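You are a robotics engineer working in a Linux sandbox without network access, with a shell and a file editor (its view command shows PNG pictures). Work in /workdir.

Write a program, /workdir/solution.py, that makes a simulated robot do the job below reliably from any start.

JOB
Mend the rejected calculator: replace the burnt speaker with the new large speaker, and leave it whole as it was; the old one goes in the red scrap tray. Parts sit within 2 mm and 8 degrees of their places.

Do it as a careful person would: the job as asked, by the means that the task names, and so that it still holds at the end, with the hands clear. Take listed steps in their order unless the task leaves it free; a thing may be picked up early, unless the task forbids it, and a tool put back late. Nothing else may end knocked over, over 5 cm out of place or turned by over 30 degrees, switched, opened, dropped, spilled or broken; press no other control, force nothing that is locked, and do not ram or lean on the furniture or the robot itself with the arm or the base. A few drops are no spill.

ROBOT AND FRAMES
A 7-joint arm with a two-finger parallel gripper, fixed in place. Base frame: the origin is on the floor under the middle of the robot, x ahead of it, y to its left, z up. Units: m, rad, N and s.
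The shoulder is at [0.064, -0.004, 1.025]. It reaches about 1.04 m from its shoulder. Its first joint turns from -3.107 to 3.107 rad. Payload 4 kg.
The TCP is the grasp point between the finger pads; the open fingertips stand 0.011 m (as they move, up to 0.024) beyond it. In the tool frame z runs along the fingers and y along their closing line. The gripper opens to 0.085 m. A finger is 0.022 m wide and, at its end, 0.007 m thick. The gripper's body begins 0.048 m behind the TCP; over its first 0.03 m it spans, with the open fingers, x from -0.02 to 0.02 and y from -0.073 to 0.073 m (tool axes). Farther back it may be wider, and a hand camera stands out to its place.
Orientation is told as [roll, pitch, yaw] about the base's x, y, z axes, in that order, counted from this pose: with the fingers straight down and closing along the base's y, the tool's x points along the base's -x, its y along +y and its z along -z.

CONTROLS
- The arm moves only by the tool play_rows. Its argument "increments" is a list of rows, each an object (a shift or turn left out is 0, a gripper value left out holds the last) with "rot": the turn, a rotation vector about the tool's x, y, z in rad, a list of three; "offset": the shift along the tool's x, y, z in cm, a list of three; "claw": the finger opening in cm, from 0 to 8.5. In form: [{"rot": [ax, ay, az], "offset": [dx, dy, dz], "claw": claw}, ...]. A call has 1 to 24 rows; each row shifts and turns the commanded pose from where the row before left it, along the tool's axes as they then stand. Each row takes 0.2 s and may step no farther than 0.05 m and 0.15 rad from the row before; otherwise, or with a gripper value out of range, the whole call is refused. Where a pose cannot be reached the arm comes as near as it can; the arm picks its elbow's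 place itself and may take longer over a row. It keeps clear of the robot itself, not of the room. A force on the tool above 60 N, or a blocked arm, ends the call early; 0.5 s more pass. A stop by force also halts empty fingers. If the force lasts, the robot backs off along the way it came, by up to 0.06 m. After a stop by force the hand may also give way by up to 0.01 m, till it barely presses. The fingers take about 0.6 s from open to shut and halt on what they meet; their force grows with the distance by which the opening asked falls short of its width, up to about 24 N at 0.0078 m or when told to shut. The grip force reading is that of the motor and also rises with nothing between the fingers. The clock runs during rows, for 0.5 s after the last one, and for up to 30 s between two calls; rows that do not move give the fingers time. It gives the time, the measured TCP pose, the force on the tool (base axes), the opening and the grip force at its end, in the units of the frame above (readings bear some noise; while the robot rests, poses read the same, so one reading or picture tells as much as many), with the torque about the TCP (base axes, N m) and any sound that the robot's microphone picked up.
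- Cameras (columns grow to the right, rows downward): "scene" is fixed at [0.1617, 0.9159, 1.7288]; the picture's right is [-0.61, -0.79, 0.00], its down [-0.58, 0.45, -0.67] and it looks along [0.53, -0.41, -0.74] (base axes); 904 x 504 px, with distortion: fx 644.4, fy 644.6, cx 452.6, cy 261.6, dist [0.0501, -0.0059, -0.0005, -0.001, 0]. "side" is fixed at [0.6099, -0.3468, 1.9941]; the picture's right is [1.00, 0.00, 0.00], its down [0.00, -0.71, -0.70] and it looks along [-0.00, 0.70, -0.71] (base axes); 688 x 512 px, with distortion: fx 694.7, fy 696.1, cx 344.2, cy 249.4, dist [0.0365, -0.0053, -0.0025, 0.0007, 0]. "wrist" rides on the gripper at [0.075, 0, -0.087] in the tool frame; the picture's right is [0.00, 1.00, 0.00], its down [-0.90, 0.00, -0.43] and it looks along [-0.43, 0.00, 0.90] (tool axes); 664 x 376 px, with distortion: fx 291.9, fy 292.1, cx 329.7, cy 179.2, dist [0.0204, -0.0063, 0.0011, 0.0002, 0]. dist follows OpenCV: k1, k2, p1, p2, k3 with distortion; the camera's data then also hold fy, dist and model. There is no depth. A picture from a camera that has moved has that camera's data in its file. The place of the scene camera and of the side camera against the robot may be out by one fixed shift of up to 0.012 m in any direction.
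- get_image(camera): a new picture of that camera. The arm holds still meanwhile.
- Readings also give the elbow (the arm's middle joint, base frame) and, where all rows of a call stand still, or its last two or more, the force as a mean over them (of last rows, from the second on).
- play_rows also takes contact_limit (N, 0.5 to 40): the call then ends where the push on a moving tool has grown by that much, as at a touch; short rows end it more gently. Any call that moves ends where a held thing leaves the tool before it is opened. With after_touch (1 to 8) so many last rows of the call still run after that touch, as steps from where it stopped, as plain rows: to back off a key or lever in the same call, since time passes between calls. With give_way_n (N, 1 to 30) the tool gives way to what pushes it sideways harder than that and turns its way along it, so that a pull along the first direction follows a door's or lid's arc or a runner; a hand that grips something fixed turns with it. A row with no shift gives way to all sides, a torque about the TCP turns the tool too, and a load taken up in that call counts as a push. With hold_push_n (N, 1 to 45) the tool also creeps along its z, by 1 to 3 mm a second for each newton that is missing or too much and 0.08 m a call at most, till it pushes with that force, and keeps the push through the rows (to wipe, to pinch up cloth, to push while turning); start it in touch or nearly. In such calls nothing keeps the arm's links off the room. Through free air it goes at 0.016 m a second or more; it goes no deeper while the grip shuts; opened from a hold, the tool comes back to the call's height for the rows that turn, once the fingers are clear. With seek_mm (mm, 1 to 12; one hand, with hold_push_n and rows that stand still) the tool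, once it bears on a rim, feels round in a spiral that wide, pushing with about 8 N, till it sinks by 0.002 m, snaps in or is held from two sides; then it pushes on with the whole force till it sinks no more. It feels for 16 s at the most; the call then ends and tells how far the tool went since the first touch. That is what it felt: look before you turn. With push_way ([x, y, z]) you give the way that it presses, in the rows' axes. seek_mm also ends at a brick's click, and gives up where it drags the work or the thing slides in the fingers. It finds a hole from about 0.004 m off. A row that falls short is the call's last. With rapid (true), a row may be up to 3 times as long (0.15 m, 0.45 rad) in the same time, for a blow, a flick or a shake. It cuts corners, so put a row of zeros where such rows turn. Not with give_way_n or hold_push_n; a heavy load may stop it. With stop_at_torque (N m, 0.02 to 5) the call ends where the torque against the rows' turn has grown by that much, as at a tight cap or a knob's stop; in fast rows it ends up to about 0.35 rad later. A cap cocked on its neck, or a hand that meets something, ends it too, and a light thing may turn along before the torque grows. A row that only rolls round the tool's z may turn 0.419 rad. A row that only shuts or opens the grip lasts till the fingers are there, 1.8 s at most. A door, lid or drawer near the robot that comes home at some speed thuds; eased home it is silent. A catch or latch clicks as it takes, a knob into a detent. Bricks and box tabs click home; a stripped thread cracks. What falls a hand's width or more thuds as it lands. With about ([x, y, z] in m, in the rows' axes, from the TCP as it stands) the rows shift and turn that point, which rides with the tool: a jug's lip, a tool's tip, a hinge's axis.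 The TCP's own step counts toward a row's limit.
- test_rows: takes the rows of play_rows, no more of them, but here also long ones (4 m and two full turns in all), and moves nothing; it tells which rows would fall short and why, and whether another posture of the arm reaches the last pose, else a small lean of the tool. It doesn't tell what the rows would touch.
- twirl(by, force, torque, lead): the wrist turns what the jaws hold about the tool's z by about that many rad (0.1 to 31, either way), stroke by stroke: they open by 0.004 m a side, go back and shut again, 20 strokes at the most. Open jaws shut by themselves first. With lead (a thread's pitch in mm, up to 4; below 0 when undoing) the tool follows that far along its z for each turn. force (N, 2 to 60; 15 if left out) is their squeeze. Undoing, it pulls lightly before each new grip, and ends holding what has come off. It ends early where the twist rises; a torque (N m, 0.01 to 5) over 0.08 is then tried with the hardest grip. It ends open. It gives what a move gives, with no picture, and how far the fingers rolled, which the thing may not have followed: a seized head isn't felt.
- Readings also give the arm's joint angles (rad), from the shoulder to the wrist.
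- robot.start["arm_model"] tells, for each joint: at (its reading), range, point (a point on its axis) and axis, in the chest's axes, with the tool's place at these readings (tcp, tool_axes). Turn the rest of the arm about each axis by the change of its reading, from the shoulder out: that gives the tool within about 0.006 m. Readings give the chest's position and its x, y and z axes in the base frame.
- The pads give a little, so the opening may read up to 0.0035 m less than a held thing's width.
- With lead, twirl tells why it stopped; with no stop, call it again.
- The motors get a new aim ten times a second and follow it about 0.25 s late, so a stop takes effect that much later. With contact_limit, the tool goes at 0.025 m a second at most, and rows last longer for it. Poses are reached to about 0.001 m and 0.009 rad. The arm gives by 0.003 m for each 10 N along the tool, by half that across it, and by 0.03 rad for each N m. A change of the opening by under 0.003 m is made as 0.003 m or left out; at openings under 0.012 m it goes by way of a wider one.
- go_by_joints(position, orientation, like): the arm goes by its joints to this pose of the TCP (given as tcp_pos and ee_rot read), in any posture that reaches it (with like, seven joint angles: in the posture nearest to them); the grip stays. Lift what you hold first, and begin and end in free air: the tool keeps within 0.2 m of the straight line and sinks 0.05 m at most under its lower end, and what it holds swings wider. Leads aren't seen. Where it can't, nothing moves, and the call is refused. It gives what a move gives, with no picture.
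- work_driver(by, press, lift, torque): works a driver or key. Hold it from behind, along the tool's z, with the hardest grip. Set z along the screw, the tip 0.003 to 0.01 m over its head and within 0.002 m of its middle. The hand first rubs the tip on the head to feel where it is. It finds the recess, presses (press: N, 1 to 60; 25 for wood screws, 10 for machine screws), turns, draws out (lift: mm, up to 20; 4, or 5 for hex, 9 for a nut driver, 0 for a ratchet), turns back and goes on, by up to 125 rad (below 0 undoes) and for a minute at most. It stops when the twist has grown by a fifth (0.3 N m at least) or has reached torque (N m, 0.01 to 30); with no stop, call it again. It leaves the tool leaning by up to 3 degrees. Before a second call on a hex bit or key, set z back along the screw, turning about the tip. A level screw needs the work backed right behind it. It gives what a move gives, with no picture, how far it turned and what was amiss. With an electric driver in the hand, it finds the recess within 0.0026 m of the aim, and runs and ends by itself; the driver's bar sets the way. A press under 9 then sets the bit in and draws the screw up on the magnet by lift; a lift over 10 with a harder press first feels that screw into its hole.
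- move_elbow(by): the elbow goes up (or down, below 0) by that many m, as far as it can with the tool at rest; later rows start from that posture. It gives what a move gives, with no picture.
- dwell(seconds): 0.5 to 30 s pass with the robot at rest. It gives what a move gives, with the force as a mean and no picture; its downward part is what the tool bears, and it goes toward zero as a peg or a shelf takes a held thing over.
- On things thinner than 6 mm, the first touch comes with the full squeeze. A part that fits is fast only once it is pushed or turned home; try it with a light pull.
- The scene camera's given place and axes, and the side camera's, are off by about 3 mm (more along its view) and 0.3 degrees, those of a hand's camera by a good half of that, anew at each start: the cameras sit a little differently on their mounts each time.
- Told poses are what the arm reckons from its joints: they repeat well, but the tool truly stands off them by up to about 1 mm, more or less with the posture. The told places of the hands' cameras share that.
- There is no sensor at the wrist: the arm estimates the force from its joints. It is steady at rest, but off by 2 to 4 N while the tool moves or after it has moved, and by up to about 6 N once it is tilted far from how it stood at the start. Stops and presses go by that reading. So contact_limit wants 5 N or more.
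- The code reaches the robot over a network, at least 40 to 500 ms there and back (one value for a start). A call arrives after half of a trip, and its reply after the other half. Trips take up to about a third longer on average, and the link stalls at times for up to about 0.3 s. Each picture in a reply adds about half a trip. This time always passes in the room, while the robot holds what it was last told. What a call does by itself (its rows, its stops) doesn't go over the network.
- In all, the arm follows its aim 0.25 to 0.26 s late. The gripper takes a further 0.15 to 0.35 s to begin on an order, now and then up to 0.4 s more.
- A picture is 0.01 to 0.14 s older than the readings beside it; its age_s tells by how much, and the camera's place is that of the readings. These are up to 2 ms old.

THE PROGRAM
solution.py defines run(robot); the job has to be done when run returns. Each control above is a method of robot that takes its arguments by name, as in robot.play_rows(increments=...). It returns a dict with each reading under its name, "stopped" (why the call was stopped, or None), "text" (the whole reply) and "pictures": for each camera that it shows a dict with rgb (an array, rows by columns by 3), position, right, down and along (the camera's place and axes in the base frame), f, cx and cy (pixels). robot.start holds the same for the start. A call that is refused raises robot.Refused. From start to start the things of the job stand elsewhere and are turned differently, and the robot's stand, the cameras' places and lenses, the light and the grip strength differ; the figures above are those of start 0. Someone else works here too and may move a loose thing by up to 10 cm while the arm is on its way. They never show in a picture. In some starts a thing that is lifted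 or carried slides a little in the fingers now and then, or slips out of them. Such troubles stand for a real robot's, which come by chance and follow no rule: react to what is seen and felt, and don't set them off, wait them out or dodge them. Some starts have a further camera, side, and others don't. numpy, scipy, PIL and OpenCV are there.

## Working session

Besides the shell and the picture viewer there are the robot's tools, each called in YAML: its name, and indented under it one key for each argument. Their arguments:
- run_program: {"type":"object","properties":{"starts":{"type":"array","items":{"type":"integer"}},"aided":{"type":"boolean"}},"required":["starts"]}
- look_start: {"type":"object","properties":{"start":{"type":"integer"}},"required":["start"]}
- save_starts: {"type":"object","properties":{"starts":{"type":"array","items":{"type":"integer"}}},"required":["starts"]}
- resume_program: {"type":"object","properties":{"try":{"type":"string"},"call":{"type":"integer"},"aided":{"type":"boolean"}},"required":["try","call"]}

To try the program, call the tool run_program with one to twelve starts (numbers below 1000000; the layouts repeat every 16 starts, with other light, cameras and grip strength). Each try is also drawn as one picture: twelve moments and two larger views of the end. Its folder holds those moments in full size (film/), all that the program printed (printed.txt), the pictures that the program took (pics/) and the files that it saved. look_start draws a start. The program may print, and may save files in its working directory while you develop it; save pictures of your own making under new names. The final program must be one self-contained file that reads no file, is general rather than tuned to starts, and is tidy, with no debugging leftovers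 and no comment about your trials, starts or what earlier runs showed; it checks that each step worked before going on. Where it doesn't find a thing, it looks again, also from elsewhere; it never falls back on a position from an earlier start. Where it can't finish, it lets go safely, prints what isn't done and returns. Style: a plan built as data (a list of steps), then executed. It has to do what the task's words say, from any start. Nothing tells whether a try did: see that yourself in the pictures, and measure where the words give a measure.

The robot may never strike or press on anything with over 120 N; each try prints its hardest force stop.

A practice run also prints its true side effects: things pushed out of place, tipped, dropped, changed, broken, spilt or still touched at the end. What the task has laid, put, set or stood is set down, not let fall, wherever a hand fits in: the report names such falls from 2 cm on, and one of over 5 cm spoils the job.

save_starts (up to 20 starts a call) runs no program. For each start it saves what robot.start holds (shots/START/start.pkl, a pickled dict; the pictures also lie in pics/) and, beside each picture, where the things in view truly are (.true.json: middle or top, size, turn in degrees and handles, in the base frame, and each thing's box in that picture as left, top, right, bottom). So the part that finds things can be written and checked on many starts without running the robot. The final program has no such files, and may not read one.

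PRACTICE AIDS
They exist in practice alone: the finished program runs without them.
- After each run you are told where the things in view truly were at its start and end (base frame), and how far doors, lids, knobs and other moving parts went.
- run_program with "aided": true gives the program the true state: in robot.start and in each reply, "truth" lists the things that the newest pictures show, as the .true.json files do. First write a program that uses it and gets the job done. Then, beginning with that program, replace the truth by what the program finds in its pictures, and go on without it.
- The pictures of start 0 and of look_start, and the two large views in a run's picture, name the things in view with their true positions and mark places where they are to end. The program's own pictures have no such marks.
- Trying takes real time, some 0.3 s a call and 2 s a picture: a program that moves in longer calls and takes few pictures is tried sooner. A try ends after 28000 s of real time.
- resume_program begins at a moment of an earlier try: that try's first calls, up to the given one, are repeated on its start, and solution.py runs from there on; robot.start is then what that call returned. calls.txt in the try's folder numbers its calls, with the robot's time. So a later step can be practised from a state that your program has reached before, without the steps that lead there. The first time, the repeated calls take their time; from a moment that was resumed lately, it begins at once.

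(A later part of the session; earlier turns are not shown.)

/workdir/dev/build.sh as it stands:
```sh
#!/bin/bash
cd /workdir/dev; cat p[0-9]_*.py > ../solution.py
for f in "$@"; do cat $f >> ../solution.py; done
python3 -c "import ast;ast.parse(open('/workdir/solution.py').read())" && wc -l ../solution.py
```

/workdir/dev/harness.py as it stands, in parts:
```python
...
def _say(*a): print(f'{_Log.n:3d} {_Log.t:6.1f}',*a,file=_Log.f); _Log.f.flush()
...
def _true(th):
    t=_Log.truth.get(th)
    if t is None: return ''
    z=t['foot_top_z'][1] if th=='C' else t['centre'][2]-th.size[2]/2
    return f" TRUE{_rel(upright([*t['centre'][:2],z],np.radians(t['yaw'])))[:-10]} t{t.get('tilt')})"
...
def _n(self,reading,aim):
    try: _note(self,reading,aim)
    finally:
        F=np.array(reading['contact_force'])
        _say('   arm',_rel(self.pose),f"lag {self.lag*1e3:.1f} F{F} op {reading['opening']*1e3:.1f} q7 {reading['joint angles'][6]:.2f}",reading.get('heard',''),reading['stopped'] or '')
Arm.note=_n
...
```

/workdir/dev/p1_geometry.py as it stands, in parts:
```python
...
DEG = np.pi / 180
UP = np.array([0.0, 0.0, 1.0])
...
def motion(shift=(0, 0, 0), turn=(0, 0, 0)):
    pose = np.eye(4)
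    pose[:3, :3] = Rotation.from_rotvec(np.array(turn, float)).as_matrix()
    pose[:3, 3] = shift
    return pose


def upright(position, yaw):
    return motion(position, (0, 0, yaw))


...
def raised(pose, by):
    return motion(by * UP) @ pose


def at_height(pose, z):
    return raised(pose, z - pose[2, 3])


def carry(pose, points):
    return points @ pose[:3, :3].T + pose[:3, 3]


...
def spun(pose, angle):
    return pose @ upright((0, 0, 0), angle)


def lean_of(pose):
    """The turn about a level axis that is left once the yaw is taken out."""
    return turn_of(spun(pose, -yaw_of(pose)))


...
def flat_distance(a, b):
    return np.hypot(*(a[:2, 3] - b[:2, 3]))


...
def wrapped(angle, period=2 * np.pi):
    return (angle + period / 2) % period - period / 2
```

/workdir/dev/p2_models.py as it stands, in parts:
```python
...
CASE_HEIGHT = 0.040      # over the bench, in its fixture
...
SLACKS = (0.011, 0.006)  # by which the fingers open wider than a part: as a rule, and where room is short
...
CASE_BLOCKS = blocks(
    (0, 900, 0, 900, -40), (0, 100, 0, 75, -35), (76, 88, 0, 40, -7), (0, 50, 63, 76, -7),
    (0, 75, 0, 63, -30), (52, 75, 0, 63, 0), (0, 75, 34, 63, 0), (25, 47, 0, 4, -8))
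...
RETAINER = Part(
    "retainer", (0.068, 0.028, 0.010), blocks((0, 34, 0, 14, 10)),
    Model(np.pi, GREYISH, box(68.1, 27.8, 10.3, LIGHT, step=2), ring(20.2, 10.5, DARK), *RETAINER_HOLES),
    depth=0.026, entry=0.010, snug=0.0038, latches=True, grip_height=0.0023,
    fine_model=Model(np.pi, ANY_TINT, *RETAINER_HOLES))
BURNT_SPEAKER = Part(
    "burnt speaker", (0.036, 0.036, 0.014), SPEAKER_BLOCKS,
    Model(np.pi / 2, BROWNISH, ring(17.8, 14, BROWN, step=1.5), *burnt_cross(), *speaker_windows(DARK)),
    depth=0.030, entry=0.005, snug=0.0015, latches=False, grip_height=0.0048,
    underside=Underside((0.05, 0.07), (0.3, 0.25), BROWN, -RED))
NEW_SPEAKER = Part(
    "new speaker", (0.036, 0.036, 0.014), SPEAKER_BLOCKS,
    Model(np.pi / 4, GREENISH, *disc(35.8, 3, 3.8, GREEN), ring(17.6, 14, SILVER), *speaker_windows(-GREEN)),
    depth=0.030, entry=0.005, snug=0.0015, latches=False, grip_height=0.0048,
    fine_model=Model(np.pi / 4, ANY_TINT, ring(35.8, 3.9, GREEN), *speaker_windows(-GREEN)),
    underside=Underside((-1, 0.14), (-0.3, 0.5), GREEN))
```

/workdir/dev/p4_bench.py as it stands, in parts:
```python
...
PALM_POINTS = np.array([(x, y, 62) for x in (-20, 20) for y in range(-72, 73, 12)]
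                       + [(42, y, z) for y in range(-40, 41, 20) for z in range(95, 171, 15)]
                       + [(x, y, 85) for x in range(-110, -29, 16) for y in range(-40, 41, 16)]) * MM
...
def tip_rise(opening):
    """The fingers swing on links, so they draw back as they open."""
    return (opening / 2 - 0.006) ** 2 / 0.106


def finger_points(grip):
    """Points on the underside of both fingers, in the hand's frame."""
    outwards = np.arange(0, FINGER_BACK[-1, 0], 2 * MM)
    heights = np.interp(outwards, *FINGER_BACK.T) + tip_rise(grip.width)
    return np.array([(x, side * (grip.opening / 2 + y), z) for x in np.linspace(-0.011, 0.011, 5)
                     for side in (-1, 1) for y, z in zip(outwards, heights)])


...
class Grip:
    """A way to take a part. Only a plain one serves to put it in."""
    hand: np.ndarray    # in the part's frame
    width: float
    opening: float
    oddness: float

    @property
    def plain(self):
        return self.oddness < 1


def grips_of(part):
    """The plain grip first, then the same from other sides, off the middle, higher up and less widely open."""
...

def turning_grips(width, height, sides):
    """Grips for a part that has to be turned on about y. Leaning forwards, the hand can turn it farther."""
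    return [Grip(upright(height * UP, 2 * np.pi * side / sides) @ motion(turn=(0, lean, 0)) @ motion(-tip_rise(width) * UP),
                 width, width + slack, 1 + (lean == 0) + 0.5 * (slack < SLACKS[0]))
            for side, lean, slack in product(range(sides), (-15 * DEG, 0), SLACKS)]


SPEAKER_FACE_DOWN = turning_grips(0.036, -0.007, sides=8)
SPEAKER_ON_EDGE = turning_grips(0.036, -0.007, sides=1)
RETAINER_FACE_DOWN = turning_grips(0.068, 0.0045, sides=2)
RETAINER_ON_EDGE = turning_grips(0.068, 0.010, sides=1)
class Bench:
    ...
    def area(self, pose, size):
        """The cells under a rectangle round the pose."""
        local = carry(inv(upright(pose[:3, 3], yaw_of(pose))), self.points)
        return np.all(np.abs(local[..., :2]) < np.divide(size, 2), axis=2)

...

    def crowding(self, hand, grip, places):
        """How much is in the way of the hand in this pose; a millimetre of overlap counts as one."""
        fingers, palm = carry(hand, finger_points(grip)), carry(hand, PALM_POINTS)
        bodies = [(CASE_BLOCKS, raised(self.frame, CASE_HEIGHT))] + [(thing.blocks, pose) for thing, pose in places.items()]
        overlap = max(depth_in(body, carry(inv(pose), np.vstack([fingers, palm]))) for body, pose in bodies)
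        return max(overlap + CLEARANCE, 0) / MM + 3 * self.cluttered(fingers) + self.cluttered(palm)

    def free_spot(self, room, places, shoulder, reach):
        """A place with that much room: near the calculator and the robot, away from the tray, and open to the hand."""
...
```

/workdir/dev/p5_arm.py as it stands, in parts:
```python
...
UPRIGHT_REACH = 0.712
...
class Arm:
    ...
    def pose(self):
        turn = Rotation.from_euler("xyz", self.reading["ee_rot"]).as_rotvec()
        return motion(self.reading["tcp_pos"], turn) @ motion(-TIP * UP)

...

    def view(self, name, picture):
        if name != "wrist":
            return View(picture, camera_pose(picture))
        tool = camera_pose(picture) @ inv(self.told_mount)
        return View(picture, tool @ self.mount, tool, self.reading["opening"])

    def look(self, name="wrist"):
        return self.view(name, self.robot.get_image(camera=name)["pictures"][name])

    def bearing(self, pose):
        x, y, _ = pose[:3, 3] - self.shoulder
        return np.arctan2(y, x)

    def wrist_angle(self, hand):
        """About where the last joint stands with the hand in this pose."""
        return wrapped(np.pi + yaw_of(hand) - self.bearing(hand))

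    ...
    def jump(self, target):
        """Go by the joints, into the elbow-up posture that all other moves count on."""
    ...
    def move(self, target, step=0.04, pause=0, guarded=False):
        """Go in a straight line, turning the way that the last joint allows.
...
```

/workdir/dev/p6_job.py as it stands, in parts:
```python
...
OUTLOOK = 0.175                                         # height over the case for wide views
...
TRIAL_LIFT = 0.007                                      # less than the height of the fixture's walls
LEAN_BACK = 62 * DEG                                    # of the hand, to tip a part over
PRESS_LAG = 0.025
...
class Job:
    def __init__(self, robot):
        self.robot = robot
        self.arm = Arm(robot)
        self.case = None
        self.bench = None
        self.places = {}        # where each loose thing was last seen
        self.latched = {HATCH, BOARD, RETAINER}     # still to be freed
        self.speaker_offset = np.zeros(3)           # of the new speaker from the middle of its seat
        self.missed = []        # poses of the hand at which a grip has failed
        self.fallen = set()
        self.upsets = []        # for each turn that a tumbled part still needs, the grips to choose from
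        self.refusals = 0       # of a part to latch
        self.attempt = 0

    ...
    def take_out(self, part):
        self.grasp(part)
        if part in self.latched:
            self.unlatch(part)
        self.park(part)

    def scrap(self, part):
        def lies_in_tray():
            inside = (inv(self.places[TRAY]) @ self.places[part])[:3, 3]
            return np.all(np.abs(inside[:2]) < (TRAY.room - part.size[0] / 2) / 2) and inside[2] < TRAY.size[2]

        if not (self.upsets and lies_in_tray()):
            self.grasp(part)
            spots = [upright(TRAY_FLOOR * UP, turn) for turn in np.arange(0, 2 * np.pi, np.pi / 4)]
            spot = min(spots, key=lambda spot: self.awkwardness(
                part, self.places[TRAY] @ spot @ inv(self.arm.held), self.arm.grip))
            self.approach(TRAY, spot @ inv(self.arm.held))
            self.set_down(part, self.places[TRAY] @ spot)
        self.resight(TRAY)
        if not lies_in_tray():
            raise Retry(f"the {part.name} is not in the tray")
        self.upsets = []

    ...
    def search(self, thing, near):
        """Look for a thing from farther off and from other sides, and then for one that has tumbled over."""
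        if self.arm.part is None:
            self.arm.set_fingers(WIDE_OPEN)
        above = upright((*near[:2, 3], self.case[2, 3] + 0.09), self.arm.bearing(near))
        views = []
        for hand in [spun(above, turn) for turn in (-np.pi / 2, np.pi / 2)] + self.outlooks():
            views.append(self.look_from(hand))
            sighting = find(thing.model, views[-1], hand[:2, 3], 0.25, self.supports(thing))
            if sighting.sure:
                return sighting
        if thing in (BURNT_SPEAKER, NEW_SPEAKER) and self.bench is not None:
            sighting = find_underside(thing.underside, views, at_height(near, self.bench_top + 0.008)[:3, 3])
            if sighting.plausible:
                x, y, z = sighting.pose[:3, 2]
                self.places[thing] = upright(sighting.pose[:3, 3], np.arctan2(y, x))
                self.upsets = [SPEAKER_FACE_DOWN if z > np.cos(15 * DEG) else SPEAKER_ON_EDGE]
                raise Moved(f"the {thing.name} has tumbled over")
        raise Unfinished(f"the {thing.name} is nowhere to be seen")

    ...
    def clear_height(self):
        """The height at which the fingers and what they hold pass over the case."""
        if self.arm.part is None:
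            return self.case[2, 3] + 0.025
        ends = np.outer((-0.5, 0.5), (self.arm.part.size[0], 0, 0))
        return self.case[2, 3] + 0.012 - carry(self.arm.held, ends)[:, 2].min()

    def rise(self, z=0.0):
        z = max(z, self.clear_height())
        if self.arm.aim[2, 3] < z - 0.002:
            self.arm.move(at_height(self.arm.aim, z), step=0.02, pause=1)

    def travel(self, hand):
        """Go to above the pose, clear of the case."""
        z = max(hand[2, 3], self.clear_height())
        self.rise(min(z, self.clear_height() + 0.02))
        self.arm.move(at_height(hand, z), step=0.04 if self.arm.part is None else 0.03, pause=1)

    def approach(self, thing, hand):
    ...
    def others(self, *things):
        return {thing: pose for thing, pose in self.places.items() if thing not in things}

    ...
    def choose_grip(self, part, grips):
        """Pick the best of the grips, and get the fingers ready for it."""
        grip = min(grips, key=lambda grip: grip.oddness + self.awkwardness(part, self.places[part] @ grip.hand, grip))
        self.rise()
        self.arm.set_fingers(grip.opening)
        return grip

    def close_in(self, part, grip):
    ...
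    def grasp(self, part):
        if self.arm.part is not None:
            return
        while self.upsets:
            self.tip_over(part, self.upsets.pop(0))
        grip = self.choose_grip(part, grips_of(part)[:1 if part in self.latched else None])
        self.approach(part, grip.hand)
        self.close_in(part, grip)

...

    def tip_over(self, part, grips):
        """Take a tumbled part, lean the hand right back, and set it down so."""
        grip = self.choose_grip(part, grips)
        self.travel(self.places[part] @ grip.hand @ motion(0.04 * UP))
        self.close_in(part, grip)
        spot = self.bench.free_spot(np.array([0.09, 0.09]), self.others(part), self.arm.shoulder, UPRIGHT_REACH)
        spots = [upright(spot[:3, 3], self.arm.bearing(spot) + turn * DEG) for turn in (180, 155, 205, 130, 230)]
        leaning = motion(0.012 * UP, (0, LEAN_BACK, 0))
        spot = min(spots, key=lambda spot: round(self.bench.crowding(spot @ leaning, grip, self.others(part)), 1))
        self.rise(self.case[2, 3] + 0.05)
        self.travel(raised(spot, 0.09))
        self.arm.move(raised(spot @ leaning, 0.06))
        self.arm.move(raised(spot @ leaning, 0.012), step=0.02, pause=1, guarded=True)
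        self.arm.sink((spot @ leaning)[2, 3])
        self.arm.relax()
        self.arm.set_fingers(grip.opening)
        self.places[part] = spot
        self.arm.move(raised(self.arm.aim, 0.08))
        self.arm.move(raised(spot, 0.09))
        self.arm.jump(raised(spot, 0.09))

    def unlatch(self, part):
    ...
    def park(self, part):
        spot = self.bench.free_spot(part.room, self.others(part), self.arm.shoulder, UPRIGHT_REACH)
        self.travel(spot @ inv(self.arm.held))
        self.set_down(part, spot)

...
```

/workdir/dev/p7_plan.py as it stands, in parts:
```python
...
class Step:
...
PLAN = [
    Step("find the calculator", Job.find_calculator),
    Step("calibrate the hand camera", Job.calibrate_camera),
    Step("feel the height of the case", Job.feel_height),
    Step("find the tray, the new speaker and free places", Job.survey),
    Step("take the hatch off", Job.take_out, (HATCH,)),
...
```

```bash
cd /workdir; python3 - <<'E'
import re
def sub(f,a,b):
    s=open(f).read(); assert s.count(a)==1,(f,a,s.count(a)); open(f,'w').write(s.replace(a,b))
sub('dev/p4_bench.py','''def turning_grips(width, height, sides):
    """Grips for a part that has to be turned on about y. Leaning forwards, the hand can turn it farther."""
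    return [Grip(upright(height * UP, 2 * np.pi * side / sides) @ motion(turn=(0, lean, 0)) @ motion(-tip_rise(width) * UP),
                 width, width + slack, 1 + (lean == 0) + 0.5 * (slack < SLACKS[0]))
            for side, lean, slack in product(range(sides), (-15 * DEG, 0), SLACKS)]
''','''def turning_grips(width, height, sides):
    """Grips for a part that has to be turned on about y. Leaning forwards, the hand can turn it farther."""
    grips = []
    for side, lean, slack in product(range(sides), (-20 * DEG, 0), SLACKS):
        hand = upright(height * UP, 2 * np.pi * side / sides) @ motion(turn=(0, lean, 0))
        oddness = 1 + (lean == 0) + 0.5 * (slack < SLACKS[0])
        grips.append(Grip(hand @ motion(-tip_rise(width) * UP), width, width + slack, oddness))
    return grips
''')
sub('dev/p4_bench.py','''    def crowding(self, hand, grip, places):
        """How much is in the way of the hand in this pose; a millimetre of overlap counts as one."""
        fingers, palm = carry(hand, finger_points(grip)), carry(hand, PALM_POINTS)
        bodies = [(CASE_BLOCKS, raised(self.frame, CASE_HEIGHT))] + [(thing.blocks, pose) for thing, pose in places.items()]
''','''    def clutter_between(self, start, end):
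        x, y, _ = (end - start)[:3, 3]
        lane = upright((start + end)[:3, 3] / 2, np.arctan2(y, x))
        return np.any(self.clutter & self.area(lane, (np.hypot(x, y), 0.08)))

    def crowding(self, hand, grip, places):
        """How much is in the way of the hand in this pose; a millimetre of overlap counts as one."""
        fingers, palm = carry(hand, finger_points(grip)), carry(hand, PALM_POINTS)
        bodies = [(thing.blocks, pose) for thing, pose in places.items()]
        bodies.append((CASE_BLOCKS, raised(self.frame, CASE_HEIGHT)))
''')
sub('dev/p5_arm.py','''    def view(self, name, picture):
''','''    @property
    def in_usual_posture(self):
        return abs(wrapped(self.reading["joint angles"][6] - self.wrist_angle(self.pose))) < 0.6

    def view(self, name, picture):
''')
sub('dev/p6_job.py','''        """Go to above the pose, clear of the case."""
        z = max(hand[2, 3], self.clear_height())
        self.rise(min(z, self.clear_height() + 0.02))
        self.arm.move(at_height(hand, z), step=0.04 if self.arm.part is None else 0.03, pause=1)
''','''        """Go to above the pose, clear of the case, and by way of it if there is clutter in between."""
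        z, step = max(hand[2, 3], self.clear_height()), 0.04 if self.arm.part is None else 0.03
        self.rise(min(z, self.clear_height() + 0.02))
        if not self.arm.in_usual_posture:
            self.rise(self.case[2, 3] + OUTLOOK)
            self.arm.jump(raised(self.case, OUTLOOK))
        ends = self.arm.aim, hand
        if self.bench and min(flat_distance(self.case, end) for end in ends) > 0.1 and self.bench.clutter_between(*ends):
            self.arm.move(at_height(self.case, z), step)
        self.arm.move(at_height(hand, z), step, pause=1)
''')
sub('dev/p6_job.py','''        """Take a tumbled part, lean the hand right back, and set it down so."""
''','''        """Take a tumbled part, lean the hand right back, across the arm's plane, and set it down so."""
''')
sub('dev/p6_job.py','''        spot = self.bench.free_spot(np.array([0.09, 0.09]), self.others(part), self.arm.shoulder, UPRIGHT_REACH)
        spots = [upright(spot[:3, 3], self.arm.bearing(spot) + turn * DEG) for turn in (180, 155, 205, 130, 230)]
        leaning = motion(0.012 * UP, (0, LEAN_BACK, 0))
        spot = min(spots, key=lambda spot: round(self.bench.crowding(spot @ leaning, grip, self.others(part)), 1))
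''','''        spot = self.bench.free_spot(np.array([0.06, 0.06]), self.others(part), self.arm.shoulder, UPRIGHT_REACH)
        spots = [upright(spot[:3, 3], self.arm.bearing(spot) + turn * DEG) for turn in (115, -115, 135, -135)]
        leaning = motion(0.012 * UP, (0, LEAN_BACK, 0))
        spot = min(spots, key=lambda spot: self.bench.crowding(spot @ leaning, grip, self.others(part)))
''')
sub('dev/p6_job.py','''        self.arm.move(raised(spot, 0.09))
        self.arm.jump(raised(spot, 0.09))
''','''        self.arm.move(raised(spot, 0.09))
''')
sub('dev/p6_job.py','LEAN_BACK = 62 * DEG','LEAN_BACK = 58 * DEG')
sub('dev/harness.py','''q7 {reading['joint angles'][6]:.2f}"''','''q7 {reading['joint angles'][6]:.2f} dev {wrapped(reading['joint angles'][6]-self.wrist_angle(self.pose)):.2f}"''')
E
cat > dev/x_turn.py <<'E'

def _flip_ret(job):
    if not getattr(job,'flipped',0):
        job.flipped=1
        job.places[RETAINER]=spun(job.places[RETAINER],np.pi/2); job.upsets=[RETAINER_FACE_DOWN,RETAINER_ON_EDGE]; job.fallen.add(RETAINER)
    job.grasp(RETAINER); job.park(RETAINER)
def _topple(job,part):
    global LEAN_BACK
    if getattr(job,'toppled',None) is part: return
    job.grasp(part); job.park(part)
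    job.toppled=part
    old=LEAN_BACK; LEAN_BACK=68*DEG
    try: job.tip_over(part,turning_grips(0.018,0.008,sides=8))
    finally: LEAN_BACK=old
    job.arm.move(raised(job.places[part],0.06),pause=1); job.arm.look()
    _say('SAB',part.name,_true(part))
PLAN.insert(7,Step('flip retainer',_flip_ret))
PLAN.insert(8,Step('topple burnt',_topple,(BURNT_SPEAKER,)))
PLAN.insert(10,Step('topple new',_topple,(NEW_SPEAKER,)))
E
dev/build.sh harness.py x_turn.py
```

```text
1475 ../solution.py
```

run_program:
  starts: [2,5,7]
  aided: true

```text
start 2: the program ran to its end; ended at 623 s after 373 calls; force stops 0; side effects: hand brush tipped; hand brush was pushed out of place; picture: runs/025_start2/film.png
truly, at the start (base frame, m): large speaker middle [0.486, 0.338, 0.767], turned 91.0 degrees; service hatch middle [0.428, 0.485, 0.804], turned -45.0 degrees; red scrap tray top [0.597, 0.293, 0.764], turned -54.0 degrees; rejected calculator middle [0.428, 0.485, 0.783], turned -45.0 degrees
truly, at the end (base frame, m): large speaker middle [0.486, 0.338, 0.767], turned 91.0 degrees; speaker retainer middle [0.337, 0.656, 0.765], turned 45.0 degrees; voice board middle [0.213, 0.629, 0.765], turned -135.0 degrees; service hatch middle [0.275, 0.571, 0.768], turned -135.0 degrees; burnt speaker middle [0.622, 0.4, 0.772], turned 29.0 degrees; red scrap tray top [0.6, 0.292, 0.764], turned -55.0 degrees; hand brush middle [0.65, 0.444, 0.778], turned -58.0 degrees; scrap tray middle [0.6, 0.292, 0.772], turned -55.0 degrees; rejected calculator middle [0.428, 0.485, 0.783], turned -45.0 degrees; marker pen middle [0.608, 0.608, 0.769], turned -39.0 degrees; cross screwdriver middle [0.657, 0.658, 0.775], turned -49.0 degrees; masking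 tape middle [0.855, 0.531, 0.772], turned -45.0 degrees; pliers middle [0.71, 0.708, 0.768], turned -37.0 degrees
truly, parts that move: desk fan vanes turns from 0 (shut) to 180 (open) degrees: 0 at the start, 0 to 0 on the way, 0 at the end; desk fan speed dial turns from 0 (shut) to 120 (open) degrees: 0 at the start, 0 to 0 on the way, 0 at the end; top drawer unit drawer slides from 0 (shut) to 455 (open) mm: 0 at the start, 0 to 0 on the way, 0 at the end; third third small parts cabinet drawer slides from 0 (shut) to 125 (open) mm: 0 at the start, 0 to 0 on the way, 0 at the end; bottom third small parts cabinet drawer slides from 0 (shut) to 125 (open) mm: 0 at the start, 0 to 0 on the way, 0 at the end; second third small parts cabinet drawer slides from 0 (shut) to 125 (open) mm: 0 at the start, 0 to 0 on the way, 0 at the end
flip retainer: the retainer is not where it was
lay the burnt speaker in the scrap tray: the burnt speaker has tumbled over
lay the burnt speaker in the scrap tray: the burnt speaker has tumbled over
lay the burnt speaker in the scrap tray: the burnt speaker has tumbled over
lay the burnt speaker in the scrap tray: the fingers did not close on the burnt speaker
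lay the burnt speaker in the scrap tray: the burnt speaker has tumbled over
lay the burnt speaker in the scrap tray: stopped in row 7: the force on the tool changed by as much as was asked; the commanded pose now lies on the row's line, as far along as the tool got
lay the burnt speaker in the scrap tray: the burnt speaker has tumbled over
lay the burnt speaker in the scrap tray: stopped in row 6: the force on the tool changed by as much as was asked; the commanded pose now lies on the row's line, as far along as the tool got
lay the burnt speaker in the scrap tray: the burnt speaker has tumbled over
lay the burnt speaker in the scrap tray: stopped in row 6: the force on the tool changed by as much as was asked; the commanded pose now lies on the row's line, as far along as the tool got
lay the burnt speaker in the scrap tray: the burnt speaker has tumbled over
lay the burnt speaker in the scrap tray: stopped in row 6: the force on the tool changed by as much as was asked; the commanded pose now lies on the row's line, as far along as the tool got
lay the burnt speaker in the scrap tray: the burnt speaker has tumbled over
lay the burnt speaker in the scrap tray: stopped in row 6: the force on the tool changed by as much as was asked; the commanded pose now lies on the row's line, as far along as the tool got
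Stopped, because every attempt failed. Not done: lay the burnt speaker in the scrap tray; topple new; put the new speaker in; put the retainer back; put the voice board back; put the hatch back; take the hand away.
calls 373 pics 80 t 624 cpu 99

start 5: the program ran to its end; ended at 933 s after 523 calls; force stops 0; side effects: none; picture: runs/025_start5/film.png
truly, at the start (base frame, m): large speaker middle [0.434, 0.295, 0.767], turned 1.0 degrees; service hatch middle [0.392, 0.449, 0.804], turned -45.0 degrees; red scrap tray top [0.567, 0.235, 0.764], turned -27.0 degrees; red reject bin middle [0.07, 0.778, 0.822], turned -45.0 degrees; rejected calculator middle [0.392, 0.449, 0.783], turned -45.0 degrees
truly, at the end (base frame, m): large speaker middle [0.434, 0.295, 0.767], turned 1.0 degrees; speaker retainer middle [0.285, 0.648, 0.765], turned 45.0 degrees; voice board middle [0.18, 0.588, 0.765], turned -135.0 degrees; service hatch middle [0.239, 0.534, 0.768], turned -135.0 degrees; burnt speaker middle [0.503, 0.348, 0.767], turned 56.0 degrees; red scrap tray top [0.568, 0.236, 0.764], turned -28.0 degrees; scrap tray middle [0.568, 0.236, 0.772], turned -28.0 degrees; hand brush middle [0.629, 0.417, 0.799], turned -42.0 degrees; rejected calculator middle [0.392, 0.45, 0.783], turned -45.0 degrees; marker pen middle [0.573, 0.573, 0.769], turned -39.0 degrees; cross screwdriver middle [0.622, 0.622, 0.775], turned -49.0 degrees; masking tape middle [0.82, 0.495, 0.772], turned -45.0 degrees
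truly, parts that move: desk fan vanes turns from 0 (shut) to 180 (open) degrees: 0 at the start, 0 to 0 on the way, 0 at the end; desk fan speed dial turns from 0 (shut) to 120 (open) degrees: 0 at the start, 0 to 0 on the way, 0 at the end; top drawer unit drawer slides from 0 (shut) to 455 (open) mm: 0 at the start, 0 to 0 on the way, 0 at the end
flip retainer: the retainer is not where it was
lay the burnt speaker in the scrap tray: the burnt speaker has tumbled over
lay the burnt speaker in the scrap tray: the burnt speaker has tumbled over
lay the burnt speaker in the scrap tray: the burnt speaker has tumbled over
lay the burnt speaker in the scrap tray: the burnt speaker has tumbled over
lay the burnt speaker in the scrap tray: the fingers did not close on the burnt speaker
lay the burnt speaker in the scrap tray: the burnt speaker has tumbled over
lay the burnt speaker in the scrap tray: the burnt speaker has tumbled over
lay the burnt speaker in the scrap tray: the burnt speaker has tumbled over
lay the burnt speaker in the scrap tray: the burnt speaker has tumbled over
lay the burnt speaker in the scrap tray: the burnt speaker has tumbled over
lay the burnt speaker in the scrap tray: the burnt speaker has tumbled over
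lay the burnt speaker in the scrap tray: the burnt speaker slipped out of the fingers
lay the burnt speaker in the scrap tray: the burnt speaker has tumbled over
lay the burnt speaker in the scrap tray: the burnt speaker has tumbled over
Stopped, because every attempt failed. Not done: lay the burnt speaker in the scrap tray; topple new; put the new speaker in; put the retainer back; put the voice board back; put the hatch back; take the hand away.
calls 523 pics 104 t 932 cpu 147

start 7: the program ran to its end; ended at 1226 s after 594 calls; force stops 0; side effects: none; picture: runs/025_start7/film.png
truly, at the start (base frame, m): large speaker middle [0.601, 0.352, 0.767], turned 114.0 degrees; service hatch middle [0.534, 0.52, 0.804], turned -45.0 degrees; red scrap tray top [0.703, 0.424, 0.764], turned -49.0 degrees
truly, at the end (base frame, m): large speaker middle [0.6, 0.401, 0.767], turned 117.0 degrees; speaker retainer middle [0.66, 0.3, 0.765], turned 45.0 degrees; voice board middle [0.322, 0.659, 0.765], turned -135.0 degrees; service hatch middle [0.381, 0.604, 0.768], turned -135.0 degrees; burnt speaker middle [0.251, 0.694, 0.767], turned -115.0 degrees; red scrap tray top [0.703, 0.424, 0.764], turned -49.0 degrees; scrap tray middle [0.703, 0.424, 0.772], turned -49.0 degrees; hand brush middle [0.771, 0.488, 0.799], turned -42.0 degrees; rejected calculator middle [0.534, 0.52, 0.783], turned -45.0 degrees; marker pen middle [0.714, 0.644, 0.769], turned -39.0 degrees; cross screwdriver middle [0.763, 0.693, 0.775], turned -49.0 degrees; masking tape middle [0.961, 0.566, 0.772], turned -45.0 degrees
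truly, parts that move: desk fan vanes turns from 0 (shut) to 180 (open) degrees: 0 at the start, 0 to 0 on the way, 0 at the end; desk fan speed dial turns from 0 (shut) to 120 (open) degrees: 0 at the start, 0 to 0 on the way, 0 at the end; top drawer unit drawer slides from 0 (shut) to 455 (open) mm: 0 at the start, 0 to 0 on the way, 0 at the end
flip retainer: the retainer is not where it was
lay the burnt speaker in the scrap tray: the burnt speaker has tumbled over
lay the burnt speaker in the scrap tray: the burnt speaker has tumbled over
lay the burnt speaker in the scrap tray: the burnt speaker has tumbled over
lay the burnt speaker in the scrap tray: the burnt speaker has tumbled over
lay the burnt speaker in the scrap tray: the burnt speaker has tumbled over
lay the burnt speaker in the scrap tray: the burnt speaker has tumbled over
lay the burnt speaker in the scrap tray: the burnt speaker has tumbled over
lay the burnt speaker in the scrap tray: the burnt speaker has tumbled over
lay the burnt speaker in the scrap tray: the burnt speaker has tumbled over
lay the burnt speaker in the scrap tray: the burnt speaker has tumbled over
lay the burnt speaker in the scrap tray: the burnt speaker has tumbled over
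lay the burnt speaker in the scrap tray: the burnt speaker has tumbled over
lay the burnt speaker in the scrap tray: the burnt speaker has tumbled over
lay the burnt speaker in the scrap tray: the burnt speaker has tumbled over
Stopped, because every attempt failed. Not done: lay the burnt speaker in the scrap tray; topple new; put the new speaker in; put the retainer back; put the voice board back; put the hatch back; take the hand away.
calls 594 pics 116 t 1226 cpu 169
```

```bash
cd /workdir; for s in 2 5 7; do echo == $s; awk '/STEP topple burnt/{f=1} f' runs/025_start$s/log.txt | grep "SAB\|underside\| grip\|EXC\| sink" | cut -c1-140 | head -26; done; grep -o "dev -\?[0-9.]*" runs/025*/log.txt | awk '{print $2}' | sort -n | awk '{a[NR]=$1} END{print a[1],a[int(NR*.05)],a[int(NR*.5)],a[int(NR*.95)],a[NR]}'
```

```text
== 2
157  198.8  grip burnt speaker [0.  0.  4.7] turn 0 w 18 op 29 odd 0.00 awk 0.00
170  216.8  sink 0.0
174  220.8  grip burnt speaker [0.  0.  7.9] turn 90 w 18 op 29 odd 1.00 awk 0.00
183  240.7  sink 8.9
189  246.9 SAB burnt speaker  TRUE(160.0,-3.6,-39.1 y-167.9  t180)
190  248.0  grip burnt speaker [0.  0.  4.7] turn 90 w 18 op 29 odd 0.00 awk 0.07
205  279.5  find underside (160.0,-4.1,-24.7 y-134.6 l-0.6,1.6) m 0.96 s 1.00
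205  279.5 EXC Moved the burnt speaker has tumbled over
206  284.9  grip burnt speaker [ 0.5  0.  -8.3] turn 0 w 36 op 47 odd 1.00 awk 0.04
216  303.8  sink 5.4
221  310.4  grip burnt speaker [0.  0.  4.7] turn 0 w 18 op 29 odd 0.00 awk 0.05
236  340.8  find underside (141.2,21.6,-24.5 y-135.0 l-1.2,1.1) m 0.97 s 1.00
236  340.8 EXC Moved the burnt speaker has tumbled over
237  345.7  grip burnt speaker [ 0.3 -0.3 -8.3] turn -45 w 36 op 47 odd 1.00 awk 0.01
247  363.7  sink 5.5
252  370.0  grip burnt speaker [0.  0.  4.7] turn 0 w 18 op 29 odd 0.00 awk 0.05
267  399.1  find underside (137.0,18.0,-24.4 y-134.6 l-0.8,1.7) m 0.97 s 1.00
267  399.1 EXC Moved the burnt speaker has tumbled over
268  403.9  grip burnt speaker [ 0.3 -0.3 -8.3] turn -45 w 36 op 47 odd 1.00 awk 0.03
271  410.3 EXC Retry the fingers did not close on the burnt speaker
273  412.9  grip burnt speaker [0.  0.  4.7] turn 0 w 18 op 29 odd 0.00 awk 0.04
288  443.0  find underside (180.2,85.0,-24.5 y45.0 l-1.4,1.6) m 0.96 s 0.88
288  443.0 EXC Moved the burnt speaker has tumbled over
289  447.9  grip burnt speaker [ 0.3 -0.3 -8.3] turn -45 w 36 op 47 odd 1.00 awk 0.06
291  452.6 EXC Retry stopped in row 7: the force on the tool changed by as much as was asked; the commanded pose now lies on the row's line,
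293  455.0  grip burnt speaker [0.  0.  4.7] turn 0 w 18 op 29 odd 0.00 awk 0.20
== 5
154  204.1  grip burnt speaker [0.  0.  4.7] turn 0 w 18 op 29 odd 0.00 awk 0.00
167  221.7  sink 0.1
171  225.1  grip burnt speaker [0.  0.  7.9] turn 90 w 18 op 29 odd 1.00 awk 0.00
180  245.8  sink 8.5
186  253.8 SAB burnt speaker  TRUE(177.3,-16.5,-38.3 y-128.1  t180)
187  255.1  grip burnt speaker [0.  0.  4.7] turn 90 w 18 op 29 odd 0.00 awk 0.06
202  287.8  find underside (176.8,-17.2,-25.1 y-134.3 l0.5,2.1) m 0.97 s 0.95
202  287.8 EXC Moved the burnt speaker has tumbled over
203  293.4  grip burnt speaker [ 0.5  0.  -8.3] turn 0 w 36 op 47 odd 1.00 awk 0.02
213  311.9  sink 5.3
218  319.2  grip burnt speaker [0.  0.  4.7] turn 0 w 18 op 29 odd 0.00 awk 0.06
233  348.9  find underside (148.2,0.5,-24.9 y104.7 l-0.6,1.6) m 0.96 s 1.00
233  348.9 EXC Moved the burnt speaker has tumbled over
234  354.3  grip burnt speaker [ 0.5  0.  -8.3] turn 0 w 36 op 47 odd 1.00 awk 0.04
244  374.1  sink 5.7
249  380.9  grip burnt speaker [0.  0.  4.7] turn 0 w 18 op 29 odd 0.00 awk 0.06
264  410.5  find underside (150.6,5.2,-24.6 y-134.9 l-0.6,1.2) m 0.97 s 1.00
264  410.5 EXC Moved the burnt speaker has tumbled over
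265  415.7  grip burnt speaker [ 0.3 -0.3 -8.3] turn -45 w 36 op 47 odd 1.00 awk 0.03
274  433.2  sink 7.9
279  441.4  grip burnt speaker [0.  0.  4.7] turn 0 w 18 op 29 odd 0.00 awk 0.06
294  470.2  find underside (147.8,4.1,-24.5 y164.0 l-1.5,1.5) m 0.97 s 1.00
294  470.2 EXC Moved the burnt speaker has tumbled over
295  475.2  grip burnt speaker [ 0.3 -0.3 -8.3] turn -45 w 36 op 47 odd 1.00 awk 0.00
298  481.6 EXC Retry the fingers did not close on the burnt speaker
300  484.5  grip burnt speaker [0.  0.  4.7] turn 0 w 18 op 29 odd 0.00 awk 0.08
== 7
156  214.0  grip burnt speaker [0.  0.  4.7] turn 0 w 18 op 29 odd 0.00 awk 0.00
169  232.3  sink 0.1
173  235.8  grip burnt speaker [ 0.  -0.   7.9] turn -45 w 18 op 29 odd 1.00 awk 0.25
182  258.2  sink 7.7
188  265.0 SAB burnt speaker  TRUE(-289.5,-76.6,-39.0 y-174.1  t180)
189  266.4  grip burnt speaker [0.  0.  4.7] turn -90 w 18 op 29 odd 0.00 awk 0.32
203  299.5  find underside (-289.2,-76.4,-24.9 y-133.7 l2.9,1.4) m 0.95 s 0.60
203  299.5 EXC Moved the burnt speaker has tumbled over
204  305.0  grip burnt speaker [ 0.5  0.  -8.3] turn 0 w 36 op 47 odd 1.00 awk 0.35
214  326.0  sink 2.8
219  332.7  grip burnt speaker [0.  0.  4.7] turn -90 w 18 op 29 odd 0.00 awk 0.32
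233  365.8  find underside (-317.9,-80.7,-24.6 y-75.1 l1.5,0.8) m 0.95 s 0.60
233  365.8 EXC Moved the burnt speaker has tumbled over
234  370.8  grip burnt speaker [-0.  -0.5 -8.3] turn -90 w 36 op 47 odd 1.00 awk 0.50
244  396.7  sink 5.8
249  403.8  grip burnt speaker [0.  0.  4.7] turn -90 w 18 op 29 odd 0.00 awk 0.32
263  436.3  find underside (-323.0,-81.6,-24.9 y-134.3 l2.3,0.2) m 0.95 s 0.60
263  436.3 EXC Moved the burnt speaker has tumbled over
264  441.4  grip burnt speaker [ 0.3 -0.3 -8.3] turn -45 w 36 op 47 odd 1.00 awk 0.40
274  465.9  sink 5.0
279  473.0  grip burnt speaker [0.  0.  4.7] turn -90 w 18 op 29 odd 0.00 awk 0.32
293  505.6  find underside (-322.0,-77.6,-24.8 y-16.5 l3.4,1.3) m 0.95 s 0.60
293  505.6 EXC Moved the burnt speaker has tumbled over
294  511.0  grip burnt speaker [-0.  -0.5 -8.3] turn -90 w 36 op 47 odd 1.00 awk 0.58
304  537.2  sink 5.0
309  543.7  grip burnt speaker [0.  0.  4.7] turn -90 w 18 op 29 odd 0.00 awk 0.32
-0.67 -0.42 0.06 1.12 1.53
```

```bash
cd /workdir; awk '$1>=262 && $1<=274' runs/025_start2/log.txt | cut -c1-150 | grep -v " settle"; echo;  awk '$1>=293 && $1<=300' runs/025_start5/log.txt | cut -c1-150 | grep -v " settle"; echo; grep -h SAB runs/023*/log.txt | cut -c1-110 | grep -v " t0)"; echo; grep -H "slipped" runs/01[2-9]*/printed.txt runs/02[0-2]*/printed.txt | cut -c1-140; ls runs | grep -c "^01[4-9]\|^02[0-2]"
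```

```text
262  391.4    arm (-249.7,-55.7,175.8 y-0.6 l0.2,0.1) lag 0.8 F[ 0.5 -0.7 -0.6] op 85.2 q7 1.00 dev -0.01  
263  391.4    look wrist 47
263  391.4  find (82.6,-61.1,0.0 y70.9 l0.0,-0.0) m 0.00 s 0.84
264  395.4    arm (21.3,-19.4,175.8 y-0.6 l0.2,0.1) lag 0.8 F[ 1.5 -0.6 -0.2] op 85.2 q7 1.44 dev -0.02  
265  395.4    look wrist 48
265  395.4  find (-25.6,208.1,-40.0 y132.8 l0.0,-0.0) m 0.28 s 0.88
266  399.1    arm (200.5,-42.1,175.2 y-0.6 l0.2,0.1) lag 0.2 F[-1.3  0.6 -0.3] op 85.2 q7 1.76 dev -0.01  
267  399.1    look wrist 49
267  399.1  find (143.2,185.3,-40.0 y48.2 l0.0,-0.0) m 0.22 s 0.88
267  399.1  find underside (137.0,18.0,-24.4 y-134.6 l-0.8,1.7) m 0.97 s 1.00
267  399.1 EXC Moved the burnt speaker has tumbled over
268  403.9    arm (200.3,-42.0,175.1 y-0.6 l0.2,0.1) lag 0.0 F[-1.   0.8 -0.1] op 47.2 q7 1.76 dev -0.01  
268  403.9  grip burnt speaker [ 0.3 -0.3 -8.3] turn -45 w 36 op 47 odd 1.00 awk 0.03
269  405.7    arm (124.3,23.1,24.2 y-19.9 l-6.6,-18.9) lag -0.8 F[-0.2 -0.9  0.3] op 47.2 q7 1.12 dev -0.17  
270  408.7    arm (137.9,18.3,-32.6 y-19.9 l-6.6,-18.8) lag 0.1 F[-1.   0.6  1. ] op 47.2 q7 1.11 dev -0.20  
271  410.3    arm (137.8,18.4,-32.4 y-19.9 l-6.6,-18.8) lag 0.2 F[-0.8  0.4  0.9] op 0.0 q7 1.11 dev -0.20  
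271  410.3 EXC Retry the fingers did not close on the burnt speaker
272  411.7    arm (138.5,18.7,25.3 y-19.9 l-6.5,-18.8) lag 0.3 F[-0.2 -0.4 -1.4] op 0.0 q7 1.14 dev -0.17  
273  412.9    arm (138.5,18.7,25.2 y-19.9 l-6.5,-18.8) lag 0.1 F[-0.2 -0.3 -1.4] op 28.9 q7 1.14 dev -0.17  
273  412.9  grip burnt speaker [0.  0.  4.7] turn 0 w 18 op 29 odd 0.00 awk 0.04
274  415.5    arm (137.3,18.4,25.7 y25.2 l0.4,-0.0) lag 0.7 F[ 0.7 -0.6 -0.6] op 28.9 q7 2.03 dev -0.07  

293  470.2    arm (200.2,-41.0,175.3 y-0.3 l0.0,0.1) lag 0.3 F[-2.5  2.4 -0.8] op 84.7 q7 1.75 dev -0.04  
294  470.2    look wrist 55
294  470.2  find (137.8,-80.8,-40.0 y46.0 l0.0,-0.0) m 0.00 s 1.00
294  470.2  find underside (147.8,4.1,-24.5 y164.0 l-1.5,1.5) m 0.97 s 1.00
294  470.2 EXC Moved the burnt speaker has tumbled over
295  475.2    arm (199.6,-40.9,175.4 y-0.3 l0.0,-0.0) lag 0.3 F[-2.6  2.4 -1. ] op 46.7 q7 1.75 dev -0.05  
295  475.2  grip burnt speaker [ 0.3 -0.3 -8.3] turn -45 w 36 op 47 odd 1.00 awk 0.00
296  477.0    arm (134.4,4.0,24.1 y-0.8 l-0.6,-19.9) lag -0.9 F[-1.2  2.  -0.2] op 46.7 q7 1.27 dev -0.38  
297  480.2    arm (148.7,3.7,-32.7 y-0.8 l-0.5,-19.9) lag 0.1 F[-1.8  1.3 -0.9] op 46.7 q7 1.24 dev -0.44  
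298  481.6    arm (148.6,3.6,-32.8 y-0.8 l-0.5,-19.9) lag -0.0 F[-1.7  1.1 -0.9] op 0.0 q7 1.24 dev -0.44  
298  481.6 EXC Retry the fingers did not close on the burnt speaker
299  483.1    arm (148.7,3.6,25.6 y-0.8 l-0.5,-19.8) lag 0.6 F[-1.1  0.2  0.2] op 0.0 q7 1.30 dev -0.38  
300  484.5    arm (148.7,3.7,25.5 y-0.8 l-0.5,-19.9) lag 0.2 F[-1.   0.2  0.2] op 28.9 q7 1.30 dev -0.38  
300  484.5  grip burnt speaker [0.  0.  4.7] turn 0 w 18 op 29 odd 0.00 awk 0.08

 39   52.7 SAB hatch 8 13  TRUE(-130.8,-38.8,-36.2 y-71.0  t4)
112  143.3 SAB retainer 5 13  TRUE(92.6,-33.2,-14.2 y-52.0  t47)
154  201.4 SAB burnt speaker 5 9  TRUE(219.2,21.2,-30.2 y161.0  t131)
 41   58.9 SAB hatch 8 13  TRUE(-123.6,-39.1,-23.8 y-71.1 l t26)
 80  106.8 SAB voice board 8 13  TRUE(-185.8,-40.4,-26.8 y-69.1 l t20)
117  155.3 SAB retainer 5 13  TRUE(-108.6,23.7,-35.8 y-82.1 l t11)
164  221.8 SAB burnt speaker 7 11  TRUE(208.1,-11.0,-38.8 y103.9 l t180)
 42   53.5 SAB hatch 6 13  TRUE(-106.0,-36.4,-14.2 y-58.0 l t25)
 82  102.0 SAB voice board 7 13  TRUE(-193.0,-40.0,-30.2 y-95.0 l t24)
300  352.6 SAB hatch 7 13  TRUE(-54.4,-14.4,0.8 y-30.0 l t1)
 39   55.9 SAB hatch 8 13  TRUE(-127.4,-39.6,-37.2 y-72.9  t4)
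 76  101.0 SAB voice board 9 13  TRUE(-205.2,-42.5,-37.2 y-74.9  t5)
114  149.1 SAB retainer 2 13  TRUE(33.8,3.0,-6.2 y-28.9  t15)
144  188.2 SAB burnt speaker 4 11  TRUE(135.6,5.9,-34.2 y5.1  t22)
252  322.9 SAB voice board 2 13  TRUE(-196.0,-48.9,-32.2 y-78.9  t23)
 42   61.2 SAB hatch 3 13  TRUE(-56.0,-14.2,1.8 y-29.1  t1)
172  233.6 SAB new speaker 5 9  TRUE(26.7,-15.1,-23.2 y-78.1  t131)
 79   98.1 SAB voice board 4 13  TRUE(-126.8,-38.5,-34.4 y-73.1  t2)
116  145.5 SAB retainer 4 13  TRUE(-116.1,23.0,-35.4 y-76.1  t8)
181  222.6 SAB new speaker 4 7  TRUE(28.8,-14.8,-17.4 y128.9  t48)
244  312.9 SAB retainer 5 13  TRUE(-137.3,17.3,-36.4 y-77.1  t176)

runs/017_start102/printed.txt:take the retainer out: the retainer slipped out of the fingers
runs/018_start101/printed.txt:take the voice board out: the voice board slipped out of the fingers
runs/018_start103/printed.txt:take the hatch off: the hatch slipped out of the fingers
runs/019_start107/printed.txt:take the voice board out: the voice board slipped out of the fingers
runs/020_start117/printed.txt:take the retainer out: the retainer slipped out of the fingers
runs/020_start117/printed.txt:put the retainer back: the retainer slipped out of the fingers
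45
```

```bash
cd /workdir; python3 - <<'E'
def sub(f,a,b):
    s=open(f).read(); assert s.count(a)==1,(f,a,s.count(a)); open(f,'w').write(s.replace(a,b))
sub('dev/p4_bench.py','''def turning_grips(width, height, sides):
    """Grips for a part that has to be turned on about y. Leaning forwards, the hand can turn it farther."""
    grips = []
    for side, lean, slack in product(range(sides), (-20 * DEG, 0), SLACKS):
        hand = upright(height * UP, 2 * np.pi * side / sides) @ motion(turn=(0, lean, 0))
        oddness = 1 + (lean == 0) + 0.5 * (slack < SLACKS[0])
        grips.append(Grip(hand @ motion(-tip_rise(width) * UP), width, width + slack, oddness))
    return grips


SPEAKER_FACE_DOWN = turning_grips(0.036, -0.007, sides=8)
SPEAKER_ON_EDGE = turning_grips(0.036, -0.007, sides=1)
RETAINER_FACE_DOWN = turning_grips(0.068, 0.0045, sides=2)
RETAINER_ON_EDGE = turning_grips(0.068, 0.010, sides=1)
''','''class Upset:
    """How to take a part that lies the wrong way up, and how far to turn it on about y.

    Starting from a forward lean, the hand can turn it farther."""

    def __init__(self, width, height, sides, turn):
        self.turn, self.grips = turn, []
        for side, lean, slack in product(range(sides), (-20 * DEG, 0), SLACKS):
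            hand = upright(height * UP, 2 * np.pi * side / sides) @ motion(turn=(0, lean, 0))
            oddness = 1 + (lean == 0) + 0.5 * (slack < SLACKS[0])
            self.grips.append(Grip(hand @ motion(-tip_rise(width) * UP), width, width + slack, oddness))


SPEAKER_FACE_DOWN = Upset(0.036, 0.0045, sides=8, turn=50 * DEG)
SPEAKER_ON_EDGE = Upset(0.036, 0.006, sides=1, turn=78 * DEG)
RETAINER_FACE_DOWN = Upset(0.068, 0.0045, sides=2, turn=78 * DEG)
RETAINER_ON_EDGE = Upset(0.068, 0.010, sides=1, turn=78 * DEG)
''')
sub('dev/p5_arm.py','self.wrist_angle(self.pose))) < 0.6','self.wrist_angle(self.pose))) < 0.9')
sub('dev/p6_job.py','''        if not (self.upsets and lies_in_tray()):
            self.grasp(part)
''','''        if not (self.upsets and lies_in_tray()):
            if self.upsets:
                self.take_tumbled(part, self.upsets.pop())
            self.grasp(part)
''')
sub('dev/p6_job.py','''        while self.upsets:
            self.tip_over(part, self.upsets.pop(0))
        grip = self.choose_grip(part, grips_of''','''        grip = self.choose_grip(part, grips_of''')
sub('dev/p6_job.py','''            self.park(part)
        self.grasp(part)
        if not self.arm.grip.plain:''','''            self.park(part)
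        while self.upsets:
            self.tip_over(part, self.upsets.pop(0))
        self.grasp(part)
        if not self.arm.grip.plain:''')
sub('dev/p6_job.py','''    def tip_over(self, part, grips):
        """Take a tumbled part, lean the hand right back, across the arm's plane, and set it down so."""
        grip = self.choose_grip(part, grips)
        self.travel(self.places[part] @ grip.hand @ motion(0.04 * UP))
        self.close_in(part, grip)
''','''    def take_tumbled(self, part, upset):
        grip = self.choose_grip(part, upset.grips)
        self.travel(self.places[part] @ grip.hand @ motion(0.04 * UP))
        self.close_in(part, grip)

    def tip_over(self, part, upset):
        """Take a tumbled part, lean the hand back across the arm's plane, and set it down so."""
        self.take_tumbled(part, upset)
        grip = self.arm.grip
''')
sub('dev/p6_job.py','''        leaning = motion(0.012 * UP, (0, LEAN_BACK, 0))
''','''        leaning = motion(0.012 * UP, (0, min(upset.turn - norm(lean_of(grip.hand)), LEAN_BACK), 0))
''')
sub('dev/p6_job.py','''                self.places[thing] = upright(sighting.pose[:3, 3], np.arctan2(y, x))
''','''                self.places[thing] = upright(sighting.pose[:3, 3] - thing.size[2] * UP, np.arctan2(y, x))
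''')
sub('dev/p6_job.py','''# for each turn that a tumbled part still needs, the grips to choose from''','''# the turns that a tumbled part still needs''')
sub('dev/p6_job.py','''LEAN_BACK = 58 * DEG                                    # of the hand, to tip a part over''','''LEAN_BACK = 58 * DEG                                    # the farthest that the hand leans, to tip a part over''')
sub('dev/x_turn.py','turning_grips(0.018,0.008,sides=8)','Upset(0.018,0.008,8,88*DEG)')
sub('dev/x_turn.py',"PLAN.insert(7,Step('flip retainer',_flip_ret))\nPLAN.insert(8,Step('topple burnt',_topple,(BURNT_SPEAKER,)))\nPLAN.insert(10,","PLAN.insert(7,Step('topple burnt',_topple,(BURNT_SPEAKER,)))\nPLAN.insert(9,")
E
echo 'del PLAN[11:]; ATTEMPTS=8' >> dev/x_turn.py
dev/build.sh harness.py x_turn.py
```

```text
1484 ../solution.py
```

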